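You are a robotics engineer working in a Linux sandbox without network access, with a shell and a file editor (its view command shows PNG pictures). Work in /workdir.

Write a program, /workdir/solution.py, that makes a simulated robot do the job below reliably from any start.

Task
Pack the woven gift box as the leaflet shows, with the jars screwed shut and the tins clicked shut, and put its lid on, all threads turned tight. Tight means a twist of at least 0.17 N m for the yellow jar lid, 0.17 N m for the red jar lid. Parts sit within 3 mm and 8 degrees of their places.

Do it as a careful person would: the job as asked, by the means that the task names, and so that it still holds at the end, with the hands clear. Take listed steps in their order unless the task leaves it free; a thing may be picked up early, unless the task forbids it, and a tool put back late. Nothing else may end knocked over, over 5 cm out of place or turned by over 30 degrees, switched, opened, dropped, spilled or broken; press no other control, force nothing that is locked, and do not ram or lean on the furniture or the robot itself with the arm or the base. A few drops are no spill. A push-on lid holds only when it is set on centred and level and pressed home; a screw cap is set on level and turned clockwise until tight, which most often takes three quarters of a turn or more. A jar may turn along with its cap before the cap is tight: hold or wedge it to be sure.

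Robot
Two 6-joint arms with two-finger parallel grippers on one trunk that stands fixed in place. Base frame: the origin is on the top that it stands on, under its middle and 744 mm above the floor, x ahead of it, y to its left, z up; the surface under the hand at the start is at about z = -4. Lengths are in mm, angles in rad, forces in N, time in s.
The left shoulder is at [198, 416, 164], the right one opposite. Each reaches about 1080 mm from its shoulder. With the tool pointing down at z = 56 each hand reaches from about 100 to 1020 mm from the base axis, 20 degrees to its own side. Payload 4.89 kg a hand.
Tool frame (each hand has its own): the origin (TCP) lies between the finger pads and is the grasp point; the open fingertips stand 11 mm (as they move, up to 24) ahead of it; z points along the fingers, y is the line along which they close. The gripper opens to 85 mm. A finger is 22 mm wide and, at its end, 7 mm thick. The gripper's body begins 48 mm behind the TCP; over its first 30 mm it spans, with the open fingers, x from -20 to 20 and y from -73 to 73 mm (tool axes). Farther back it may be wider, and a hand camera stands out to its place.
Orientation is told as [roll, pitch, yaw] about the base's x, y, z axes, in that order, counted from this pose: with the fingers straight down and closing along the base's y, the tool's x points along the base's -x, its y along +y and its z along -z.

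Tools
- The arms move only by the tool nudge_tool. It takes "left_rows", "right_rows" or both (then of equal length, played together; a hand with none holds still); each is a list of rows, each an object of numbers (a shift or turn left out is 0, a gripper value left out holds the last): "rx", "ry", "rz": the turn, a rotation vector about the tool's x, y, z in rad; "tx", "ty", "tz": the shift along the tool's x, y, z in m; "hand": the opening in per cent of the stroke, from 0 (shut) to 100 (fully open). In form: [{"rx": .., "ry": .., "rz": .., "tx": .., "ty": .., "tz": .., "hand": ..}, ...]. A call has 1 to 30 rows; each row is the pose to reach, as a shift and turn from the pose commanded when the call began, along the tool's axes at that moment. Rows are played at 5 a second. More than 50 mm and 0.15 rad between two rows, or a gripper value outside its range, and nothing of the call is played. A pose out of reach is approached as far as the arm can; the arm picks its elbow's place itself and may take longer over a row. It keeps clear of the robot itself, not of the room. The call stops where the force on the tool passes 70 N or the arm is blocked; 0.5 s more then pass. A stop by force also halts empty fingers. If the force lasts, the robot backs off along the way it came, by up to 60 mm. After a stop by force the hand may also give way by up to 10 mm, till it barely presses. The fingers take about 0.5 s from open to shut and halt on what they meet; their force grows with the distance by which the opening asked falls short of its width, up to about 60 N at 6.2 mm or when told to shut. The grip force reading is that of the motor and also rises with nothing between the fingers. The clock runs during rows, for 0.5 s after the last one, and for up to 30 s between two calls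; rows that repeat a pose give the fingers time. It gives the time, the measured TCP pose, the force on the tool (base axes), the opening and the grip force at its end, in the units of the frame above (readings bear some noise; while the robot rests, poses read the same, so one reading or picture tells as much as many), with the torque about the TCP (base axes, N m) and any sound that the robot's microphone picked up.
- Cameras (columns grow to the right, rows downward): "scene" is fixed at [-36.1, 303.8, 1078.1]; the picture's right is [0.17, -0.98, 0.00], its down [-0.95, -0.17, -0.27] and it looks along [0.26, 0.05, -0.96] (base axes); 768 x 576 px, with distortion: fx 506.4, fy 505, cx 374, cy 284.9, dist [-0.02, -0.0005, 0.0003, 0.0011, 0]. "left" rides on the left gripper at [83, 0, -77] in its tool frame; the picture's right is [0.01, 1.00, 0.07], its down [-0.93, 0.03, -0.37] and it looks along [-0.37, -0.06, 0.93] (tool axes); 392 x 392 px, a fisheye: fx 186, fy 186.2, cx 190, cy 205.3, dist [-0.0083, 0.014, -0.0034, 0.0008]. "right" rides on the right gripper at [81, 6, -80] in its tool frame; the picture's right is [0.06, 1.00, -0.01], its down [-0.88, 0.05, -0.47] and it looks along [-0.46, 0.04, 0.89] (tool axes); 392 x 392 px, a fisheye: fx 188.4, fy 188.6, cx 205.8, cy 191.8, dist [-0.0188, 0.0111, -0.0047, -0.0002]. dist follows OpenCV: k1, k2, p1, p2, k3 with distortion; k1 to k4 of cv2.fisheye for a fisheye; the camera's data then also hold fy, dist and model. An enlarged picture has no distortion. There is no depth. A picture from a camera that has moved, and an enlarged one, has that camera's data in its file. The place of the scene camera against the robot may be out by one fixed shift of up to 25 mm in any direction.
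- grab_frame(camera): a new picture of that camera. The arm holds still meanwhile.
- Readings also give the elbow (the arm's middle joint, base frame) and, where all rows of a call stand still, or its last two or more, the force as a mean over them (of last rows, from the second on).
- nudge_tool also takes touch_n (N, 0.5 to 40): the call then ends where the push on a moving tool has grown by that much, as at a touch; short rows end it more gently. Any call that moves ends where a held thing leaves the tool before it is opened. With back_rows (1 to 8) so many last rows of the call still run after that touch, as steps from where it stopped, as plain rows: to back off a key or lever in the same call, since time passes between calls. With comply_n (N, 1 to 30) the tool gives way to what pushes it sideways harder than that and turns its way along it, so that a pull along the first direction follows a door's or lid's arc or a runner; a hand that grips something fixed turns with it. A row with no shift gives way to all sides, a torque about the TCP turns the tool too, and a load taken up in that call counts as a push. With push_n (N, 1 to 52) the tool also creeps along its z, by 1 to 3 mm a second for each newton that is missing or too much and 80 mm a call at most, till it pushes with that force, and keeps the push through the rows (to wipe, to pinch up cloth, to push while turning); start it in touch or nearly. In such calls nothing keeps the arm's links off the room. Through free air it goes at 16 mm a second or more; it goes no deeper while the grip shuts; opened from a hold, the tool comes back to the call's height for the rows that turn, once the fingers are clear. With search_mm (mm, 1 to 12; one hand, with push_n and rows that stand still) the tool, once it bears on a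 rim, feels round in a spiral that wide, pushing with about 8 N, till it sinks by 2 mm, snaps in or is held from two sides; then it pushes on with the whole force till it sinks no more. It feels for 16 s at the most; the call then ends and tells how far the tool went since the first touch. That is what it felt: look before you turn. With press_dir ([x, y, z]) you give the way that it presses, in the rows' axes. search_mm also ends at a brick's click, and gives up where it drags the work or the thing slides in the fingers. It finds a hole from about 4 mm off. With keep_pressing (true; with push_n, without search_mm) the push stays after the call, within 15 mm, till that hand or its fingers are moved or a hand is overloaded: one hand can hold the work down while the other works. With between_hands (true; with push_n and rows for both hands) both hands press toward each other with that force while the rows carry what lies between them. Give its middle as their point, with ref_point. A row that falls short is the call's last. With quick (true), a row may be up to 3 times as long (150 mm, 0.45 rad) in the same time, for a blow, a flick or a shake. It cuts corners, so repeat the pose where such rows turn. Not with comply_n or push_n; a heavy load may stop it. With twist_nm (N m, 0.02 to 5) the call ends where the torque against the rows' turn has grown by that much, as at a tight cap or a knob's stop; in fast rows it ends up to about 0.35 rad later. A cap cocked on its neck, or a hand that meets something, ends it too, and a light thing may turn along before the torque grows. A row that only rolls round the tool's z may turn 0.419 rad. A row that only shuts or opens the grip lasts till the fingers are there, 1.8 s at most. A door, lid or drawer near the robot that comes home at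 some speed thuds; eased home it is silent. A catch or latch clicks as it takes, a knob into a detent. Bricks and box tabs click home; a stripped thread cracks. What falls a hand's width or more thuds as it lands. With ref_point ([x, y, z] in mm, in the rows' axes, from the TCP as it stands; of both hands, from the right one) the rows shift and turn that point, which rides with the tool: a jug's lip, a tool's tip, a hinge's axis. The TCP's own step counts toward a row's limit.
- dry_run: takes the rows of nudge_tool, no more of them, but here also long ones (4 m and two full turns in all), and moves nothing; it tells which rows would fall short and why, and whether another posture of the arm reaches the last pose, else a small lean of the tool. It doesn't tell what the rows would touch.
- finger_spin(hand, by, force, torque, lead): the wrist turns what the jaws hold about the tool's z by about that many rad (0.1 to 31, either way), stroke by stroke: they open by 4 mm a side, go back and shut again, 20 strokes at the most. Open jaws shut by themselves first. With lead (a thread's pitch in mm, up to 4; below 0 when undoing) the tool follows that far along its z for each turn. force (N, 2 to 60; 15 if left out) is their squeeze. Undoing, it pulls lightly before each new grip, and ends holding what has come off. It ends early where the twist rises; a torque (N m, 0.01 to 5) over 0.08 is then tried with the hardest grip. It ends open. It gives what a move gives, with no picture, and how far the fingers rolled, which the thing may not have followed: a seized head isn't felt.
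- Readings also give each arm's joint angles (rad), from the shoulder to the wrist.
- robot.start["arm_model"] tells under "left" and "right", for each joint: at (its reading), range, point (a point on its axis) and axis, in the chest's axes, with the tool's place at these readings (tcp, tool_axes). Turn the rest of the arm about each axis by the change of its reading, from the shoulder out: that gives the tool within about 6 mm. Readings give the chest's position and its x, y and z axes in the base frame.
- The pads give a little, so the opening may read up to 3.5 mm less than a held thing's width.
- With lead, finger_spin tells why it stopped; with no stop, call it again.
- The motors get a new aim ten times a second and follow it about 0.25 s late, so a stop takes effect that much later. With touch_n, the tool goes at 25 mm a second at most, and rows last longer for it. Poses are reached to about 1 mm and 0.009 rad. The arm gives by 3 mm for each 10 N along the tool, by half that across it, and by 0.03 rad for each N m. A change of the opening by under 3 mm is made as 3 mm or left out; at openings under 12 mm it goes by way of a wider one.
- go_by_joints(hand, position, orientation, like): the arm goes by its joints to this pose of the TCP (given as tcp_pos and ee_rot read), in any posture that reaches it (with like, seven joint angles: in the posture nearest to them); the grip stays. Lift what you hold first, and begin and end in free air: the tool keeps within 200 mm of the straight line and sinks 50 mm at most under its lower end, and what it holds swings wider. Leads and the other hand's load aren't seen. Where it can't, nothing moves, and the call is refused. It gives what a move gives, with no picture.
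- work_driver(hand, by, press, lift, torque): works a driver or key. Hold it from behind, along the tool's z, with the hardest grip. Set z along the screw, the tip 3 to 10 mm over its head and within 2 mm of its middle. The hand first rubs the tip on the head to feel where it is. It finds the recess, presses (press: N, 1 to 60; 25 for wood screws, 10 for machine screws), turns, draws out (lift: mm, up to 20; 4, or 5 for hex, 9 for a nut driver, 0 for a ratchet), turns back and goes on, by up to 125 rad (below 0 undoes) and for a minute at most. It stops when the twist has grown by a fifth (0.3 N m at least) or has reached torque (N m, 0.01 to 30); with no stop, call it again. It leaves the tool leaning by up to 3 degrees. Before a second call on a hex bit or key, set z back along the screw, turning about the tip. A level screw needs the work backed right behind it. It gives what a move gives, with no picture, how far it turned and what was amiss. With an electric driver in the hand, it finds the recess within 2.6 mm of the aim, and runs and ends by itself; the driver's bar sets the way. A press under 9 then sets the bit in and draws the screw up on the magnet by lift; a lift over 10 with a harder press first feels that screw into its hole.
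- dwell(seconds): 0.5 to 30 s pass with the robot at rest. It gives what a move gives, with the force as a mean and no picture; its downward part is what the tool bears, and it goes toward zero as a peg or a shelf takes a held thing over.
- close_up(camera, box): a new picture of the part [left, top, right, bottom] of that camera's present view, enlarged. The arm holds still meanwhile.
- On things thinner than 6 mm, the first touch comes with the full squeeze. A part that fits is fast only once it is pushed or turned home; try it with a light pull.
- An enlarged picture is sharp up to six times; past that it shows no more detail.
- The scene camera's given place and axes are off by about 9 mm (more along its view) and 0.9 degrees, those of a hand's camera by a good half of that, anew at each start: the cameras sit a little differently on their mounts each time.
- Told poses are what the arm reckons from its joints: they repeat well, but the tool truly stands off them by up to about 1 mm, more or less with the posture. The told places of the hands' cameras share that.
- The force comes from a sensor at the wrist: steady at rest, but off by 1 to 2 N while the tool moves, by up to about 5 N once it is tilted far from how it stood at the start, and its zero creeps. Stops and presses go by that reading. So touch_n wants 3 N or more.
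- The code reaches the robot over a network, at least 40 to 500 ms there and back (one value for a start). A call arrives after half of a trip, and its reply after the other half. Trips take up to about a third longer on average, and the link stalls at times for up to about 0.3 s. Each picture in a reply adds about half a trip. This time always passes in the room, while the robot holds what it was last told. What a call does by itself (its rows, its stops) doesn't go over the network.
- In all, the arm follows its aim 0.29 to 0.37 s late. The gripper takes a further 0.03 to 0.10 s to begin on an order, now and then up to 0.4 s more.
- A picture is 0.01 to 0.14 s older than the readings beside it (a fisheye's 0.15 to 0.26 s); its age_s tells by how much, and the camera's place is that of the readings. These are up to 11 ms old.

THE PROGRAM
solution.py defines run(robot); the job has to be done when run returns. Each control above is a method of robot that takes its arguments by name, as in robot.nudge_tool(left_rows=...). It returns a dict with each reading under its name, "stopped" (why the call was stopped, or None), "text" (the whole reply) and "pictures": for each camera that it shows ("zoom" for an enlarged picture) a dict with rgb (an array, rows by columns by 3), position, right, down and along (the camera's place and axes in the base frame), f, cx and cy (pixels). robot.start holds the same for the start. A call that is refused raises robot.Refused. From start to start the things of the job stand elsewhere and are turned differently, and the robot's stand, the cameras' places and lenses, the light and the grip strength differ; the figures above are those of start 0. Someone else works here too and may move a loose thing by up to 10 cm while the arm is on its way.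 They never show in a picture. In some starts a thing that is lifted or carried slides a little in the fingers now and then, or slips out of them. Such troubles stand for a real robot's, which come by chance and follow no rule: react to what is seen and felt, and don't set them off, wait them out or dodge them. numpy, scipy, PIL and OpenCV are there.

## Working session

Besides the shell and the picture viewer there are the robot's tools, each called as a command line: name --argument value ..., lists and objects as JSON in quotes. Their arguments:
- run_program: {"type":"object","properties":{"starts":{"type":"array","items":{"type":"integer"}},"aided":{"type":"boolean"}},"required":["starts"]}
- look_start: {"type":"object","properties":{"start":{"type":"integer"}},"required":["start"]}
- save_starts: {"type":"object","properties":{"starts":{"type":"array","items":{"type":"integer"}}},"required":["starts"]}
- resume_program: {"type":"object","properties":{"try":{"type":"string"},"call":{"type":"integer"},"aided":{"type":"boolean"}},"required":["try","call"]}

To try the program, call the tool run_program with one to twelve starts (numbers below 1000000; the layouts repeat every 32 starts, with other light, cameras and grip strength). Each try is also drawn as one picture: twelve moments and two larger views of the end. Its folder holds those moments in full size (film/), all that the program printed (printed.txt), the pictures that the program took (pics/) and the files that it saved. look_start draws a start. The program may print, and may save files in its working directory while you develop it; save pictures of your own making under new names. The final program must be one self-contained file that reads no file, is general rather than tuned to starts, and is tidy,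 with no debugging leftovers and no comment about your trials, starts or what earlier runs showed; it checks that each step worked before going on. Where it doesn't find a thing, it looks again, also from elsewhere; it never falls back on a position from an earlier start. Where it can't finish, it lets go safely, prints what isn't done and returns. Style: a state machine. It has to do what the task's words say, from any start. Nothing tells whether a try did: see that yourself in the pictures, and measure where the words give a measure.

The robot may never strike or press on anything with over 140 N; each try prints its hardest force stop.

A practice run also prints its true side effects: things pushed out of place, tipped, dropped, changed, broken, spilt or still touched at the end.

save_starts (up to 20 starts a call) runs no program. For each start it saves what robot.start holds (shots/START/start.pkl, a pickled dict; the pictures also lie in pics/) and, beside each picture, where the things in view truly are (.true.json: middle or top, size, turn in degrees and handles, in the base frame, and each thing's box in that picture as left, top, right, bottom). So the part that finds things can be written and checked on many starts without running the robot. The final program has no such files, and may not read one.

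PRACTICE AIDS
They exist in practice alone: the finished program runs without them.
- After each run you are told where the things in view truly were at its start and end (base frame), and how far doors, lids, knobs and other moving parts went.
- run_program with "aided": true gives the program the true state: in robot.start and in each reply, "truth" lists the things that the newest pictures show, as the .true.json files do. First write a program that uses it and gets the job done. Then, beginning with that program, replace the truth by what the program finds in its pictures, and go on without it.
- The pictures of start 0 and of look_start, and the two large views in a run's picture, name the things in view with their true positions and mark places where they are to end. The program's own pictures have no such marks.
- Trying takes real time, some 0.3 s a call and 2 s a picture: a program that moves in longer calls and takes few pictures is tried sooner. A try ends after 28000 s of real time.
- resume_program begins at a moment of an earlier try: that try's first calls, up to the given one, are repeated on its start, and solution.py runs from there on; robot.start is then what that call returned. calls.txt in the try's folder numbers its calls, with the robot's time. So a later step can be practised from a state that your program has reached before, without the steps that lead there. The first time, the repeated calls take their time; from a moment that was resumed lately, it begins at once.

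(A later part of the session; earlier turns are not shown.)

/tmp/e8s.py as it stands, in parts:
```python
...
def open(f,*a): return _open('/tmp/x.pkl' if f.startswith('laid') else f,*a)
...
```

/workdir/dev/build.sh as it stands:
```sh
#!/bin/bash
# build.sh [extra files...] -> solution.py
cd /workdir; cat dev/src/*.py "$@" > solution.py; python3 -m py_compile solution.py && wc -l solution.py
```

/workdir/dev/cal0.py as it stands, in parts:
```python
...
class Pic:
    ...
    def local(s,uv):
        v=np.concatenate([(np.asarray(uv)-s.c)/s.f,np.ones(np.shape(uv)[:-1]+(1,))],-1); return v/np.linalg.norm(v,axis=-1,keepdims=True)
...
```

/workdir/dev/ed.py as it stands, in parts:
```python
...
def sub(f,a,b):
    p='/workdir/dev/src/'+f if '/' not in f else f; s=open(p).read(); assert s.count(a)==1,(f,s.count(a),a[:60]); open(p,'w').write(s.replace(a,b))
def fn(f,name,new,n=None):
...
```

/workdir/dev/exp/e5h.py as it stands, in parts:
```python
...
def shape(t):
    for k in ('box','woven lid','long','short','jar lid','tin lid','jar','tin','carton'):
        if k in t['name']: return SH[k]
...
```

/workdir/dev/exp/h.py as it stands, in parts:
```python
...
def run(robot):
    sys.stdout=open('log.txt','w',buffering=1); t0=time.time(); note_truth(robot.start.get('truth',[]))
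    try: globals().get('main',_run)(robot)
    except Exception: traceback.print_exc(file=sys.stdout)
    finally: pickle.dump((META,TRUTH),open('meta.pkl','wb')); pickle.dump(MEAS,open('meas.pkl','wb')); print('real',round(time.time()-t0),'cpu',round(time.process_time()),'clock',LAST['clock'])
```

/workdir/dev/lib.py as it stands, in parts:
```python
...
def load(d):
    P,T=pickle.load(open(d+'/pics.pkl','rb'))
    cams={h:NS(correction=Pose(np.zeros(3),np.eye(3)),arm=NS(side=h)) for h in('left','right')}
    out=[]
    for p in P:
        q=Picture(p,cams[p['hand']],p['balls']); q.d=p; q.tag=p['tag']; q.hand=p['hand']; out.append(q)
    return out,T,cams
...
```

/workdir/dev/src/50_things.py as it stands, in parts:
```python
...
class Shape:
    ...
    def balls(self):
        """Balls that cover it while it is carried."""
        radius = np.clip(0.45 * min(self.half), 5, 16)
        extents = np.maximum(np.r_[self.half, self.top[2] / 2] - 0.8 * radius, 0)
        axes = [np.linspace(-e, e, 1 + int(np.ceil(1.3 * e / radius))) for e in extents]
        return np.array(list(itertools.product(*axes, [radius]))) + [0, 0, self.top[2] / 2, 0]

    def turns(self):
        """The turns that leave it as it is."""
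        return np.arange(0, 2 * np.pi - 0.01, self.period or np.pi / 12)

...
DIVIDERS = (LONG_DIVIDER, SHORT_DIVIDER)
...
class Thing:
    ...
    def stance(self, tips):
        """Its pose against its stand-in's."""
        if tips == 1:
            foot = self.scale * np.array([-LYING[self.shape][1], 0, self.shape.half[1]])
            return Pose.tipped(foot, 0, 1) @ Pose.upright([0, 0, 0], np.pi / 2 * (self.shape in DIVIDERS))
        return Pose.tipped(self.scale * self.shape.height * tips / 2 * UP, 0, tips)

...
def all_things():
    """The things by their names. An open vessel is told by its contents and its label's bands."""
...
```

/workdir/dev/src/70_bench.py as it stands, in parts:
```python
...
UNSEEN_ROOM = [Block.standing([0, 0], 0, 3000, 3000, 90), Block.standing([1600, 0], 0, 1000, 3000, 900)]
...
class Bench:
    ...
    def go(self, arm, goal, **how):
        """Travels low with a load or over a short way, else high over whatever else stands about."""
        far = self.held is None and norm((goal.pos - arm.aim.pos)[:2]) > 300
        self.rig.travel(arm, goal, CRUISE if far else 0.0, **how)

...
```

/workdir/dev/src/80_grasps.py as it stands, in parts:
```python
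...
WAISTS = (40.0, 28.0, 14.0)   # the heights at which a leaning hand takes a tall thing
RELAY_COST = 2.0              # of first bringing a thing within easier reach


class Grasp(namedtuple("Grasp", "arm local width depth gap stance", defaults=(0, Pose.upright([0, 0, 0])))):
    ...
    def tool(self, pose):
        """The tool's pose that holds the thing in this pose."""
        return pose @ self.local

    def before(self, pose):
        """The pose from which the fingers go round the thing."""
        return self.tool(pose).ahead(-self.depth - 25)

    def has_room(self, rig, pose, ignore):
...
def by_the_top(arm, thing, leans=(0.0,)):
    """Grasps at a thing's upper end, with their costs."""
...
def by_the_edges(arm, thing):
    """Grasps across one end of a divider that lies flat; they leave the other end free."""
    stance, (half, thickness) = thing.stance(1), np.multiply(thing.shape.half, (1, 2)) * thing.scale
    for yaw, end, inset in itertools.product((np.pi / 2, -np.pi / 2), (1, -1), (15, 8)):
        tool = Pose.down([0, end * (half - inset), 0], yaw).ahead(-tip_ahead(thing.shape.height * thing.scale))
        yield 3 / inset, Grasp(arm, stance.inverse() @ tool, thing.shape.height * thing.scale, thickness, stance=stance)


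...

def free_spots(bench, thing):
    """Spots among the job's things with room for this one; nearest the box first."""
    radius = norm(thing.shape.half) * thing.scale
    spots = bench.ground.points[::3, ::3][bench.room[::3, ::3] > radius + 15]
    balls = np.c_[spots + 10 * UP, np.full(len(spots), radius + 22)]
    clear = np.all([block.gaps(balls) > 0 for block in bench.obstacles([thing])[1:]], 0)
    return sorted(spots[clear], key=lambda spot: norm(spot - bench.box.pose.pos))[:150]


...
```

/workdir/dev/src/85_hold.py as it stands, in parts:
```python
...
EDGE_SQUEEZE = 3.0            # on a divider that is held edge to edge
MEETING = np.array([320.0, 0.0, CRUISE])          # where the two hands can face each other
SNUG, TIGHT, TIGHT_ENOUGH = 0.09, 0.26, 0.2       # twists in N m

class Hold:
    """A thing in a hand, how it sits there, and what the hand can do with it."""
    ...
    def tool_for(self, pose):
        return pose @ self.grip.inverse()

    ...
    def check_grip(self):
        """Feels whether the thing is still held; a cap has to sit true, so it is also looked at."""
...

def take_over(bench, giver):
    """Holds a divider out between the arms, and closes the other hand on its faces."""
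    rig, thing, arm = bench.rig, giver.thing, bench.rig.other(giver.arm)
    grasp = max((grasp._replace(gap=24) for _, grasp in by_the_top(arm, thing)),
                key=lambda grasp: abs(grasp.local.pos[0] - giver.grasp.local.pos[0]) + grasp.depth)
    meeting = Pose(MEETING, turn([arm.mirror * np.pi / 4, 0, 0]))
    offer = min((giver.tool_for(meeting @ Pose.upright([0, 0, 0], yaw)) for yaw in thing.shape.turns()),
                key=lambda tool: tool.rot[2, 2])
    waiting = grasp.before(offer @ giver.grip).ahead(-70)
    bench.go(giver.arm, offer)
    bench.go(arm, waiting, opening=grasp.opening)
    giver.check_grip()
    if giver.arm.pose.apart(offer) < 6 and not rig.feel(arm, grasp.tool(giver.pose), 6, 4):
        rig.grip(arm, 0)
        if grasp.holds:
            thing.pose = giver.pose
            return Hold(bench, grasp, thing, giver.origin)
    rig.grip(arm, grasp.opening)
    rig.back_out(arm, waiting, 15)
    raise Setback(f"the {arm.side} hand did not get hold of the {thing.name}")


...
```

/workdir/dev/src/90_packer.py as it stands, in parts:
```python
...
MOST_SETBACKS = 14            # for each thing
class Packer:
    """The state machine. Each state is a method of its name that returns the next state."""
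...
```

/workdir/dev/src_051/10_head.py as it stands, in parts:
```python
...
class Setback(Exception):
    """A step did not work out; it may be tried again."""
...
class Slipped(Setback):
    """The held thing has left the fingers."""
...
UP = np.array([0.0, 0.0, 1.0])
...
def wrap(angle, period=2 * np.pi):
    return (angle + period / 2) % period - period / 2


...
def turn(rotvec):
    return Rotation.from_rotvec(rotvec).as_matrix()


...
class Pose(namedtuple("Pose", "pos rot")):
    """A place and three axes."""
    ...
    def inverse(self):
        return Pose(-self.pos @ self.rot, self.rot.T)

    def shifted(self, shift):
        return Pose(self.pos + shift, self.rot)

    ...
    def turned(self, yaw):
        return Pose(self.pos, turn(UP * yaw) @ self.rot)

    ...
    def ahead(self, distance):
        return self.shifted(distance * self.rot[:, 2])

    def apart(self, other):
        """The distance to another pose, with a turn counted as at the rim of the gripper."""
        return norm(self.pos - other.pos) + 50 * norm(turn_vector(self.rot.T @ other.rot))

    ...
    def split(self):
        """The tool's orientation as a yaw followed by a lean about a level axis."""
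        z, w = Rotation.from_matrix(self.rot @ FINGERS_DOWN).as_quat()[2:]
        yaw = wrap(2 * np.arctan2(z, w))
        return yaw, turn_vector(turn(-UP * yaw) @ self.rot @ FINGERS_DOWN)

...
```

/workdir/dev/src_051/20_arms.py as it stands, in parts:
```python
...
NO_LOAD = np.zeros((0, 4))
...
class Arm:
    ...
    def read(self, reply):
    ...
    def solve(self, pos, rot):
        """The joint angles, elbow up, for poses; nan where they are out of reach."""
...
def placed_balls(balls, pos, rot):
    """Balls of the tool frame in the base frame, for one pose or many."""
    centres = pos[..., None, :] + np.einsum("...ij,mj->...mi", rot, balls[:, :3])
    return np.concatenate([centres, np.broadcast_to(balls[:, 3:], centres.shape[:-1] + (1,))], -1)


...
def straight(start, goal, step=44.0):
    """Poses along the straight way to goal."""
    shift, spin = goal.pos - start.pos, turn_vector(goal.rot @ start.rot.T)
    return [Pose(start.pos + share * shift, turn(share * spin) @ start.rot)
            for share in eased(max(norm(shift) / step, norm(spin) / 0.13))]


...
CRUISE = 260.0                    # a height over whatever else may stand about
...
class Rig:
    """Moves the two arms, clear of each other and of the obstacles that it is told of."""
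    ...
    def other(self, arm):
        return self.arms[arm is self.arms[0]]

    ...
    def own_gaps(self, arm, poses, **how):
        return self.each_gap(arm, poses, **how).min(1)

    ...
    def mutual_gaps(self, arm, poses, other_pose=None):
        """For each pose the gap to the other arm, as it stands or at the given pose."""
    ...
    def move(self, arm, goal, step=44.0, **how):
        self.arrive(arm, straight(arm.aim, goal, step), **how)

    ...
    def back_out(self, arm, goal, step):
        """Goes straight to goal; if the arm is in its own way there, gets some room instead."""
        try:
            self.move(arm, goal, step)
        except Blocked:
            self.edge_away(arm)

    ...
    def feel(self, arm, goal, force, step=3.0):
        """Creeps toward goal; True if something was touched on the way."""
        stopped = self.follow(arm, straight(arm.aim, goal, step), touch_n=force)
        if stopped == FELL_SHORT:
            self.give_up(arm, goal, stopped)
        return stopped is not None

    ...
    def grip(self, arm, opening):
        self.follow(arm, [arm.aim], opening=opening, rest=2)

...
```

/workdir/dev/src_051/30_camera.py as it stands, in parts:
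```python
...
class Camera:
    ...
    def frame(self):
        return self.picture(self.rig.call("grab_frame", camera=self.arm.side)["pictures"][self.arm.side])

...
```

```bash
cd /workdir && python3 - <<'E'
exec(open('dev/ed.py').read())
sub('85_hold.py','''MEETING = np.array([320.0, 0.0, CRUISE])          # where the two hands can face each other
''','')
sub('80_grasps.py','''RELAY_COST = 2.0              # of first bringing a thing within easier reach
''','''RELAY_COST = 2.0              # of first bringing a thing within easier reach
MEETING = np.array([320.0, 0.0, CRUISE])          # where the two hands can face each other
''')
sub('80_grasps.py','''    def before(self, pose):
        """The pose from which the fingers go round the thing."""
        return self.tool(pose).ahead(-self.depth - 25)
''','''    def before(self, pose, distance=25):
        """The pose from which the fingers go round the thing."""
        return self.tool(pose).ahead(-self.depth - distance)
''')
sub('80_grasps.py','''def free_spots(''','''def plan_meeting(rig, giving, thing):
    """How the other hand takes a divider that is held by its edges, and the pose to offer it in."""
    def strain(pose):
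        return sum(rig.strain(grasp.arm, [grasp.tool(pose), grasp.before(pose, 80)]).sum()
                   for grasp in (giving, taking))

    taking = max((grasp._replace(gap=24) for _, grasp in by_the_top(rig.other(giving.arm), thing)),
                 key=lambda grasp: abs(grasp.local.pos[0] - giving.local.pos[0]) + grasp.depth)
    tilt = turn([taking.arm.mirror * np.pi / 4, 0, 0])
    face_up = min((Pose(MEETING, tilt @ turn(yaw * UP)) for yaw in thing.shape.turns()),
                  key=lambda pose: giving.tool(pose).rot[2, 2])
    return taking, min((face_up.turned(yaw) for yaw in np.linspace(-0.75, 0.75, 11)), key=strain)


def free_spots(''')
fn('85_hold.py','take_over','''
def take_over(bench, giver):
    """Holds a divider out between the arms, and closes the other hand on its faces."""
    rig, thing = bench.rig, giver.thing
    grasp, offer = plan_meeting(rig, giver.grasp, thing)
    bench.go(giver.arm, giver.tool_for(offer))
    bench.go(grasp.arm, grasp.before(offer, 80), opening=grasp.opening)
    giver.check_grip()
    if giver.pose.apart(offer) < 6 and not rig.feel(grasp.arm, grasp.tool(giver.pose), 6, 4):
        rig.grip(grasp.arm, 0)
        if grasp.holds:
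            thing.pose = giver.pose
            return Hold(bench, grasp, thing, giver.origin)
    rig.grip(grasp.arm, grasp.opening)
    rig.back_out(grasp.arm, grasp.before(offer, 80), 15)
    raise Setback(f"the {grasp.arm.side} hand did not get hold of the {thing.name}")
''')
E
dev/build.sh; cat > dev/p3.py <<'E'
import sys,pickle; sys.path.insert(0,'/workdir'); from solution import *
from types import SimpleNamespace as NS
np.set_printoptions(precision=2,suppress=True,linewidth=200)
rig=Rig(NS(start=pickle.load(open('shots/0/start.pkl','rb')))); T=all_things(); rig.obstacles=lambda ig:UNSEEN_ROOM
for name in('first short divider','long divider'):
  t=T[name]; t.scale=.93; t.pose=t.stance(1)
  for ga in rig.arms[name[0]=='l':]:
    arm=rig.other(ga)
    for c,g in list(by_the_edges(ga,t))[::2]:
        grasp,pose=plan_meeting(rig,g,t); offer=g.tool(pose)
        ga.opening=g.width; arm.opening=grasp.opening; w=grasp.before(pose,80); ga.load=NO_LOAD
        m=rig.mutual_gaps(arm,straight(w,grasp.tool(pose),10),offer).min(); ga.load=placed_balls(t.shape.balls()*t.scale,*g.local.inverse())
        print(name[:5],ga.side,'%.2f'%wrap(pose.bearing,np.pi),ga.solve(*offer)[3:],arm.solve(*grasp.tool(pose))[3:],arm.solve(*w)[3:],'gap %.0f wait %.0f'%(m,rig.mutual_gaps(arm,[w],offer)[0]),rig.own_gaps(arm,[w]).round(),rig.own_gaps(ga,[offer]).round()); ga.load=NO_LOAD
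E
python3 dev/p3.py
```

```text
2597 solution.py
first left -0.75 [ 1.49  0.84 -0.47] [ 2.8   1.56 -1.58] [ 2.48  1.56 -1.58] gap 39 wait 69 [24.] [24.]
first left 0.60 [2.82 1.4  1.4 ] [ 1.54  0.83 -0.4 ] [ 1.23  0.87 -0.57] gap 39 wait 69 [24.] [24.]
first left 0.75 [ 2.81  1.4  -1.74] [1.35 0.89 2.52] [1.07 0.95 2.37] gap 39 wait 69 [24.] [24.]
first left 0.60 [ 2.82  1.4  -1.74] [ 1.54  0.83 -0.4 ] [ 1.23  0.87 -0.57] gap 39 wait 69 [24.] [24.]
first right -0.60 [ 2.82  1.4  -1.74] [ 1.54  0.83 -0.4 ] [ 1.23  0.87 -0.57] gap 39 wait 69 [24.] [24.]
first right -0.75 [ 2.81  1.4  -1.74] [1.35 0.89 2.52] [1.07 0.95 2.37] gap 39 wait 69 [24.] [24.]
first right -0.60 [2.82 1.4  1.4 ] [ 1.54  0.83 -0.4 ] [ 1.23  0.87 -0.57] gap 39 wait 69 [24.] [24.]
first right 0.75 [ 1.49  0.84 -0.47] [ 2.8   1.56 -1.58] [ 2.48  1.56 -1.58] gap 39 wait 69 [24.] [24.]
long  right -0.75 [ 2.86  1.62 -1.52] [1.4  0.87 2.57] [1.12 0.92 2.43] gap 44 wait 73 [24.] [24.]
long  right -0.75 [ 2.79  1.34 -1.81] [1.38 0.88 2.54] [1.09 0.94 2.4 ] gap 44 wait 73 [24.] [24.]
long  right 0.75 [ 1.39  0.87 -0.57] [ 2.77  1.44 -1.71] [ 2.39  1.39 -1.76] gap 44 wait 73 [24.] [24.]
long  right 0.60 [ 1.65  0.81 -0.29] [ 2.73  1.32 -1.82] [ 2.33  1.24 -1.92] gap 44 wait 73 [24.] [24.]
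```

```bash
cd /workdir && cat > dev/exp/e15.py <<'E'

def show(p,tag):
    p.bench.cameras[p.arm].frame()
    print('  ',tag,[(t['name'][0],[round(x) for x in t['centre']],t['tilt']) for t in LAST['truth'] if 'divider' in t['name']])
def main(robot):
    p=Packer(robot); _c=Packer.choose; start=int(os.getcwd().split('start')[-1]); rng=np.random.default_rng(start)
    todo=[('long divider','first short divider','second short divider')[start%3]]
    def choose(self):
        self.steps=[t for t in self.steps if t.shape in DIVIDERS]; return _c(self)
    Packer.choose=choose
    _k=Packer.carry
    def carry(self):
        if self.thing.name not in todo: return _k(self)
        todo.remove(self.thing.name); arm=self.arm; y=arm.aim.rot[:,1]; out=y@(self.thing.pose.pos-self.bench.holder.pose.pos)
        side=np.sign(out) if abs(out)>15 else rng.choice([-1,1])
        self.rig.move(arm,arm.aim.shifted(28*UP),step=15)
        self.rig.move(arm,Pose(arm.aim.pos+side*rng.uniform(9,16)*y,turn(-0.12*side*np.cross(y,UP))@arm.aim.rot))
        arm.load=NO_LOAD; self.rig.grip(arm,30); self.rig.move(arm,arm.aim.shifted(50*UP),rest=3); show(self,'DROPPED'); raise Slipped('induced')
    Packer.carry=carry
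    global MOST_SETBACKS; MOST_SETBACKS=7
    p.run()
E
dev/build.sh dev/exp/h.py dev/exp/e15.py
```

```text
2723 solution.py
```

run_program --starts '[371,353,358,362,370,372]' --aided true

```text
start 371: the program ran to its end; ended at 446 s after 231 calls; force stops 0; side effects: none; picture: runs/052_start371/film.png
truly, at the start (base frame, mm): woven gift box middle [212.0, -38.0, 22.0], turned 84.0 degrees; woven lid middle [432.0, -258.0, 39.0], turned 70.0 degrees; long divider middle [407.0, -24.0, 23.0], turned 119.0 degrees; short divider middle [347.0, -57.0, 23.0], turned 119.0 degrees; short divider middle [377.0, -40.0, 23.0], turned 119.0 degrees; yellow turmeric jar middle [460.0, 220.0, 33.0], turned -136.0 degrees; red ginger jar middle [346.0, 222.0, 33.0], turned 78.0 degrees; green fingerroot tin middle [303.0, 448.0, 33.0], turned -167.0 degrees; blue galangal tin middle [360.0, 133.0, 33.0], turned 74.0 degrees; purple tea carton middle [469.0, -26.0, 34.0], turned -130.0 degrees; white tea carton middle [148.0, -179.0, 34.0], turned -158.0 degrees; yellow jar lid middle [354.0, 359.0, 4.0], turned -53.0 degrees; red jar lid middle [243.0, 336.0, 4.0], turned 151.0 degrees; green tin lid middle [463.0, 324.0, 4.0], turned -84.0 degrees; blue tin lid middle [530.0, 357.0, 4.0], turned 17.0 degrees; leaflet middle [645.0, 33.0, 120.0], turned -94.0 degrees
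truly, at the end (base frame, mm): woven gift box middle [212.0, -38.0, 22.0], turned 84.0 degrees; woven lid middle [432.0, -258.0, 39.0], turned 70.0 degrees; long divider middle [212.0, -38.0, 23.0], turned 84.0 degrees; short divider middle [215.0, -10.0, 23.0], turned 174.0 degrees; short divider middle [406.0, -24.0, 17.0], turned 116.0 degrees; yellow turmeric jar middle [460.0, 220.0, 33.0], turned -136.0 degrees; red ginger jar middle [346.0, 222.0, 33.0], turned 78.0 degrees; green fingerroot tin middle [303.0, 448.0, 33.0], turned -167.0 degrees; blue galangal tin middle [360.0, 133.0, 33.0], turned 74.0 degrees; purple tea carton middle [496.0, 55.0, 34.0], turned -131.0 degrees; white tea carton middle [148.0, -179.0, 34.0], turned -158.0 degrees; yellow jar lid middle [354.0, 359.0, 4.0], turned -53.0 degrees; red jar lid middle [243.0, 336.0, 4.0], turned 151.0 degrees; green tin lid middle [463.0, 324.0, 4.0], turned -84.0 degrees; blue tin lid middle [530.0, 357.0, 4.0], turned 17.0 degrees; brass collar middle [452.0, -412.0, 7.0], turned -144.0 degrees

start 353: the program ran to its end; ended at 902 s after 360 calls; force stops 0; side effects: none; picture: runs/052_start353/film.png
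truly, at the start (base frame, mm): woven gift box middle [288.0, 92.0, 20.0], turned -90.0 degrees; woven lid middle [379.0, -220.0, 36.0], turned -88.0 degrees; long divider middle [481.0, 78.0, 21.0], turned 85.0 degrees; short divider middle [417.0, 84.0, 21.0], turned 85.0 degrees; short divider middle [449.0, 81.0, 21.0], turned 85.0 degrees; yellow turmeric jar middle [413.0, 318.0, 30.0], turned 138.0 degrees; red ginger jar middle [321.0, 435.0, 30.0], turned 138.0 degrees; green fingerroot tin middle [234.0, 415.0, 30.0], turned -148.0 degrees; blue galangal tin middle [373.0, -55.0, 30.0], turned -145.0 degrees; white tea carton middle [211.0, 245.0, 31.0], turned -87.0 degrees; purple tea carton middle [123.0, -10.0, 31.0], turned 63.0 degrees; yellow jar lid middle [160.0, 166.0, 3.0], turned -64.0 degrees; red jar lid middle [466.0, 376.0, 3.0], turned -145.0 degrees; green tin lid middle [412.0, 245.0, 3.0], turned 170.0 degrees; blue tin lid middle [444.0, 449.0, 3.0], turned -25.0 degrees; leaflet middle [621.0, 60.0, 121.0], turned -90.0 degrees
truly, at the end (base frame, mm): woven gift box middle [288.0, 92.0, 20.0], turned -90.0 degrees; woven lid middle [379.0, -220.0, 36.0], turned -88.0 degrees; long divider middle [288.0, 92.0, 21.0], turned 90.0 degrees; short divider middle [382.0, 88.0, -3.0], turned 82.0 degrees; short divider middle [288.0, 118.0, 21.0], turned 179.0 degrees; yellow turmeric jar middle [413.0, 318.0, 30.0], turned 138.0 degrees; red ginger jar middle [321.0, 435.0, 30.0], turned 138.0 degrees; green fingerroot tin middle [234.0, 415.0, 30.0], turned -148.0 degrees; blue galangal tin middle [373.0, -55.0, 30.0], turned -145.0 degrees; white tea carton middle [211.0, 245.0, 31.0], turned -87.0 degrees; purple tea carton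 middle [123.0, -10.0, 31.0], turned 63.0 degrees; yellow jar lid middle [160.0, 166.0, 3.0], turned -64.0 degrees; red jar lid middle [466.0, 376.0, 3.0], turned -145.0 degrees; green tin lid middle [412.0, 245.0, 3.0], turned 170.0 degrees; blue tin lid middle [444.0, 449.0, 3.0], turned -25.0 degrees; hopper middle [444.0, -519.0, 18.0], turned -120.0 degrees
truly, parts that move: yellow key slides from 0 (shut) to 2 (open) mm: -0 at the start, -0 to -0 on the way, -0 at the end

start 358: the program ran to its end; ended at 1195 s after 523 calls; force stops 0; side effects: none; picture: runs/052_start358/film.png
truly, at the start (base frame, mm): woven gift box middle [340.0, 31.0, 25.0], turned -88.0 degrees; woven lid middle [269.0, -240.0, 42.0], turned -59.0 degrees; long divider middle [514.0, 39.0, 26.0], turned 86.0 degrees; short divider middle [445.0, 44.0, 26.0], turned 86.0 degrees; short divider middle [479.0, 42.0, 26.0], turned 86.0 degrees; yellow turmeric jar middle [194.0, -40.0, 36.0], turned 171.0 degrees; red ginger jar middle [501.0, 215.0, 36.0], turned -155.0 degrees; green fingerroot tin middle [177.0, 39.0, 36.0], turned 120.0 degrees; blue galangal tin middle [343.0, 167.0, 36.0], turned 171.0 degrees; purple tea carton middle [224.0, 299.0, 37.0], turned -93.0 degrees; white tea carton middle [525.0, -268.0, 37.0], turned 58.0 degrees; yellow jar lid middle [464.0, 171.0, 7.0], turned 107.0 degrees; red jar lid middle [425.0, 359.0, 7.0], turned 140.0 degrees; green tin lid middle [168.0, 162.0, 7.0], turned 114.0 degrees; blue tin lid middle [355.0, 277.0, 7.0], turned -86.0 degrees; leaflet middle [645.0, 49.0, 135.0], turned -95.0 degrees
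truly, at the end (base frame, mm): woven gift box middle [339.0, 36.0, 25.0], turned -88.0 degrees; woven lid middle [269.0, -240.0, 42.0], turned -59.0 degrees; long divider middle [339.0, 36.0, 26.0], turned 92.0 degrees; short divider middle [338.0, 65.0, 26.0], turned 2.0 degrees; short divider middle [311.0, -13.0, 50.0], turned 177.0 degrees; yellow turmeric jar middle [194.0, -40.0, 36.0], turned 171.0 degrees; red ginger jar middle [501.0, 215.0, 36.0], turned -155.0 degrees; green fingerroot tin middle [177.0, 39.0, 36.0], turned 120.0 degrees; blue galangal tin middle [343.0, 167.0, 36.0], turned 171.0 degrees; purple tea carton middle [224.0, 299.0, 37.0], turned -93.0 degrees; white tea carton middle [525.0, -268.0, 37.0], turned 58.0 degrees; yellow jar lid middle [464.0, 171.0, 7.0], turned 107.0 degrees; red jar lid middle [425.0, 359.0, 7.0], turned 140.0 degrees; green tin lid middle [168.0, 162.0, 7.0], turned 114.0 degrees; blue tin lid middle [355.0, 277.0, 7.0], turned -86.0 degrees; brass collar middle [398.0, -387.0, 9.0], turned -48.0 degrees
truly, parts that move: yellow key slides from 0 (shut) to 2 (open) mm: -0 at the start, -0 to -0 on the way, -0 at the end

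start 362: the program ran to its end; ended at 803 s after 355 calls; force stops 0; side effects: none; picture: runs/052_start362/film.png
truly, at the start (base frame, mm): woven gift box middle [290.0, 59.0, 22.0], turned 32.0 degrees; woven lid middle [471.0, -242.0, 39.0], turned 101.0 degrees; long divider middle [500.0, 84.0, 23.0], turned 95.0 degrees; short divider middle [432.0, 78.0, 23.0], turned 95.0 degrees; short divider middle [466.0, 81.0, 23.0], turned 95.0 degrees; yellow turmeric jar middle [191.0, 467.0, 33.0], turned 144.0 degrees; red ginger jar middle [210.0, -225.0, 33.0], turned 77.0 degrees; green fingerroot tin middle [284.0, 354.0, 33.0], turned 56.0 degrees; blue galangal tin middle [268.0, 257.0, 33.0], turned 4.0 degrees; white tea carton middle [370.0, 220.0, 34.0], turned -154.0 degrees; purple tea carton middle [289.0, -124.0, 34.0], turned 159.0 degrees; yellow jar lid middle [455.0, 381.0, 4.0], turned -177.0 degrees; red jar lid middle [471.0, 268.0, 4.0], turned -153.0 degrees; green tin lid middle [378.0, 296.0, 4.0], turned 89.0 degrees; blue tin lid middle [114.0, 159.0, 4.0], turned 106.0 degrees; leaflet middle [634.0, 97.0, 129.0], turned -89.0 degrees
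truly, at the end (base frame, mm): woven gift box middle [288.0, 59.0, 22.0], turned 32.0 degrees; woven lid middle [471.0, -242.0, 39.0], turned 101.0 degrees; long divider middle [289.0, 59.0, 23.0], turned -148.0 degrees; short divider middle [410.0, 69.0, 13.0], turned 116.0 degrees; short divider middle [313.0, 74.0, 23.0], turned 122.0 degrees; yellow turmeric jar middle [191.0, 467.0, 33.0], turned 144.0 degrees; red ginger jar middle [210.0, -225.0, 33.0], turned 77.0 degrees; green fingerroot tin middle [284.0, 354.0, 33.0], turned 56.0 degrees; blue galangal tin middle [268.0, 257.0, 33.0], turned 4.0 degrees; white tea carton middle [370.0, 220.0, 34.0], turned -154.0 degrees; purple tea carton middle [289.0, -124.0, 34.0], turned 159.0 degrees; yellow jar lid middle [455.0, 381.0, 4.0], turned -177.0 degrees; red jar lid middle [471.0, 268.0, 4.0], turned -153.0 degrees; green tin lid middle [378.0, 296.0, 4.0], turned 89.0 degrees; blue tin lid middle [114.0, 159.0, 4.0], turned 106.0 degrees; hopper middle [496.0, -468.0, 17.0], turned -118.0 degrees
truly, parts that move: yellow key slides from 0 (shut) to 2 (open) mm: -0 at the start, -0 to -0 on the way, -0 at the end

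start 370: the program ran to its end; ended at 1007 s after 433 calls; force stops 0; side effects: none; picture: runs/052_start370/film.png
truly, at the start (base frame, mm): woven gift box middle [288.0, 37.0, 17.0], turned 98.0 degrees; woven lid middle [378.0, -291.0, 35.0], turned -97.0 degrees; long divider middle [480.0, -18.0, 18.0], turned 89.0 degrees; short divider middle [410.0, -17.0, 18.0], turned 89.0 degrees; short divider middle [445.0, -17.0, 18.0], turned 89.0 degrees; yellow turmeric jar middle [339.0, -127.0, 29.0], turned -105.0 degrees; red ginger jar middle [330.0, 385.0, 29.0], turned 126.0 degrees; green fingerroot tin middle [142.0, 139.0, 29.0], turned -129.0 degrees; blue galangal tin middle [220.0, -111.0, 29.0], turned 144.0 degrees; white tea carton middle [177.0, -212.0, 30.0], turned 47.0 degrees; purple tea carton middle [378.0, 307.0, 30.0], turned -25.0 degrees; yellow jar lid middle [481.0, 144.0, -1.0], turned 173.0 degrees; red jar lid middle [449.0, 264.0, -1.0], turned 116.0 degrees; green tin lid middle [398.0, 425.0, -1.0], turned 65.0 degrees; blue tin lid middle [102.0, 235.0, -1.0], turned -97.0 degrees; leaflet middle [626.0, 9.0, 125.0], turned -94.0 degrees
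truly, at the end (base frame, mm): woven gift box middle [288.0, 36.0, 17.0], turned 98.0 degrees; woven lid middle [378.0, -291.0, 35.0], turned -97.0 degrees; long divider middle [288.0, 36.0, 18.0], turned 98.0 degrees; short divider middle [382.0, -20.0, 4.0], turned 89.0 degrees; short divider middle [284.0, 66.0, 18.0], turned 8.0 degrees; yellow turmeric jar middle [339.0, -127.0, 29.0], turned -105.0 degrees; red ginger jar middle [330.0, 385.0, 29.0], turned 126.0 degrees; green fingerroot tin middle [142.0, 139.0, 29.0], turned -129.0 degrees; blue galangal tin middle [220.0, -111.0, 29.0], turned 144.0 degrees; white tea carton middle [177.0, -212.0, 30.0], turned 47.0 degrees; purple tea carton middle [378.0, 307.0, 30.0], turned -25.0 degrees; yellow jar lid middle [481.0, 144.0, -1.0], turned 173.0 degrees; red jar lid middle [449.0, 264.0, -1.0], turned 116.0 degrees; green tin lid middle [398.0, 425.0, -1.0], turned 65.0 degrees; blue tin lid middle [102.0, 235.0, -1.0], turned -97.0 degrees; hopper middle [462.0, -506.0, 11.0], turned -108.0 degrees
truly, parts that move: yellow key slides from 0 (shut) to 2 (open) mm: -0 at the start, -0 to -0 on the way, -0 at the end

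start 372: the program ran to its end; ended at 535 s after 284 calls; force stops 0; side effects: none; picture: runs/052_start372/film.png
truly, at the start (base frame, mm): woven gift box middle [246.0, 39.0, 14.0], turned 108.0 degrees; woven lid middle [423.0, -298.0, 31.0], turned 168.0 degrees; long divider middle [446.0, -79.0, 15.0], turned 67.0 degrees; short divider middle [386.0, -54.0, 15.0], turned 67.0 degrees; short divider middle [416.0, -67.0, 15.0], turned 67.0 degrees; yellow turmeric jar middle [154.0, -117.0, 25.0], turned -144.0 degrees; red ginger jar middle [254.0, 222.0, 25.0], turned 50.0 degrees; green fingerroot tin middle [485.0, 348.0, 25.0], turned -72.0 degrees; blue galangal tin middle [450.0, 240.0, 25.0], turned -20.0 degrees; white tea carton middle [360.0, 364.0, 26.0], turned -144.0 degrees; purple tea carton middle [308.0, -107.0, 26.0], turned -96.0 degrees; yellow jar lid middle [590.0, 275.0, -2.0], turned 1.0 degrees; red jar lid middle [442.0, 136.0, -2.0], turned -124.0 degrees; green tin lid middle [147.0, 271.0, -2.0], turned -67.0 degrees; blue tin lid middle [304.0, 412.0, -2.0], turned -68.0 degrees; leaflet middle [633.0, 20.0, 125.0], turned -95.0 degrees
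truly, at the end (base frame, mm): woven gift box middle [233.0, 38.0, 14.0], turned 110.0 degrees; woven lid middle [423.0, -298.0, 31.0], turned 168.0 degrees; long divider middle [476.0, -92.0, -8.0], turned 68.0 degrees; short divider middle [382.0, -62.0, 15.0], turned 67.0 degrees; short divider middle [224.0, 63.0, 15.0], turned 110.0 degrees; yellow turmeric jar middle [154.0, -117.0, 25.0], turned -144.0 degrees; red ginger jar middle [254.0, 222.0, 25.0], turned 50.0 degrees; green fingerroot tin middle [485.0, 348.0, 25.0], turned -72.0 degrees; blue galangal tin middle [450.0, 240.0, 25.0], turned -20.0 degrees; white tea carton middle [360.0, 364.0, 26.0], turned -144.0 degrees; purple tea carton middle [308.0, -107.0, 26.0], turned -96.0 degrees; yellow jar lid middle [590.0, 275.0, -2.0], turned 1.0 degrees; red jar lid middle [442.0, 136.0, -2.0], turned -124.0 degrees; green tin lid middle [147.0, 271.0, -2.0], turned -67.0 degrees; blue tin lid middle [304.0, 412.0, -2.0], turned -68.0 degrees; brass collar middle [428.0, -442.0, 0.0], turned -149.0 degrees
```

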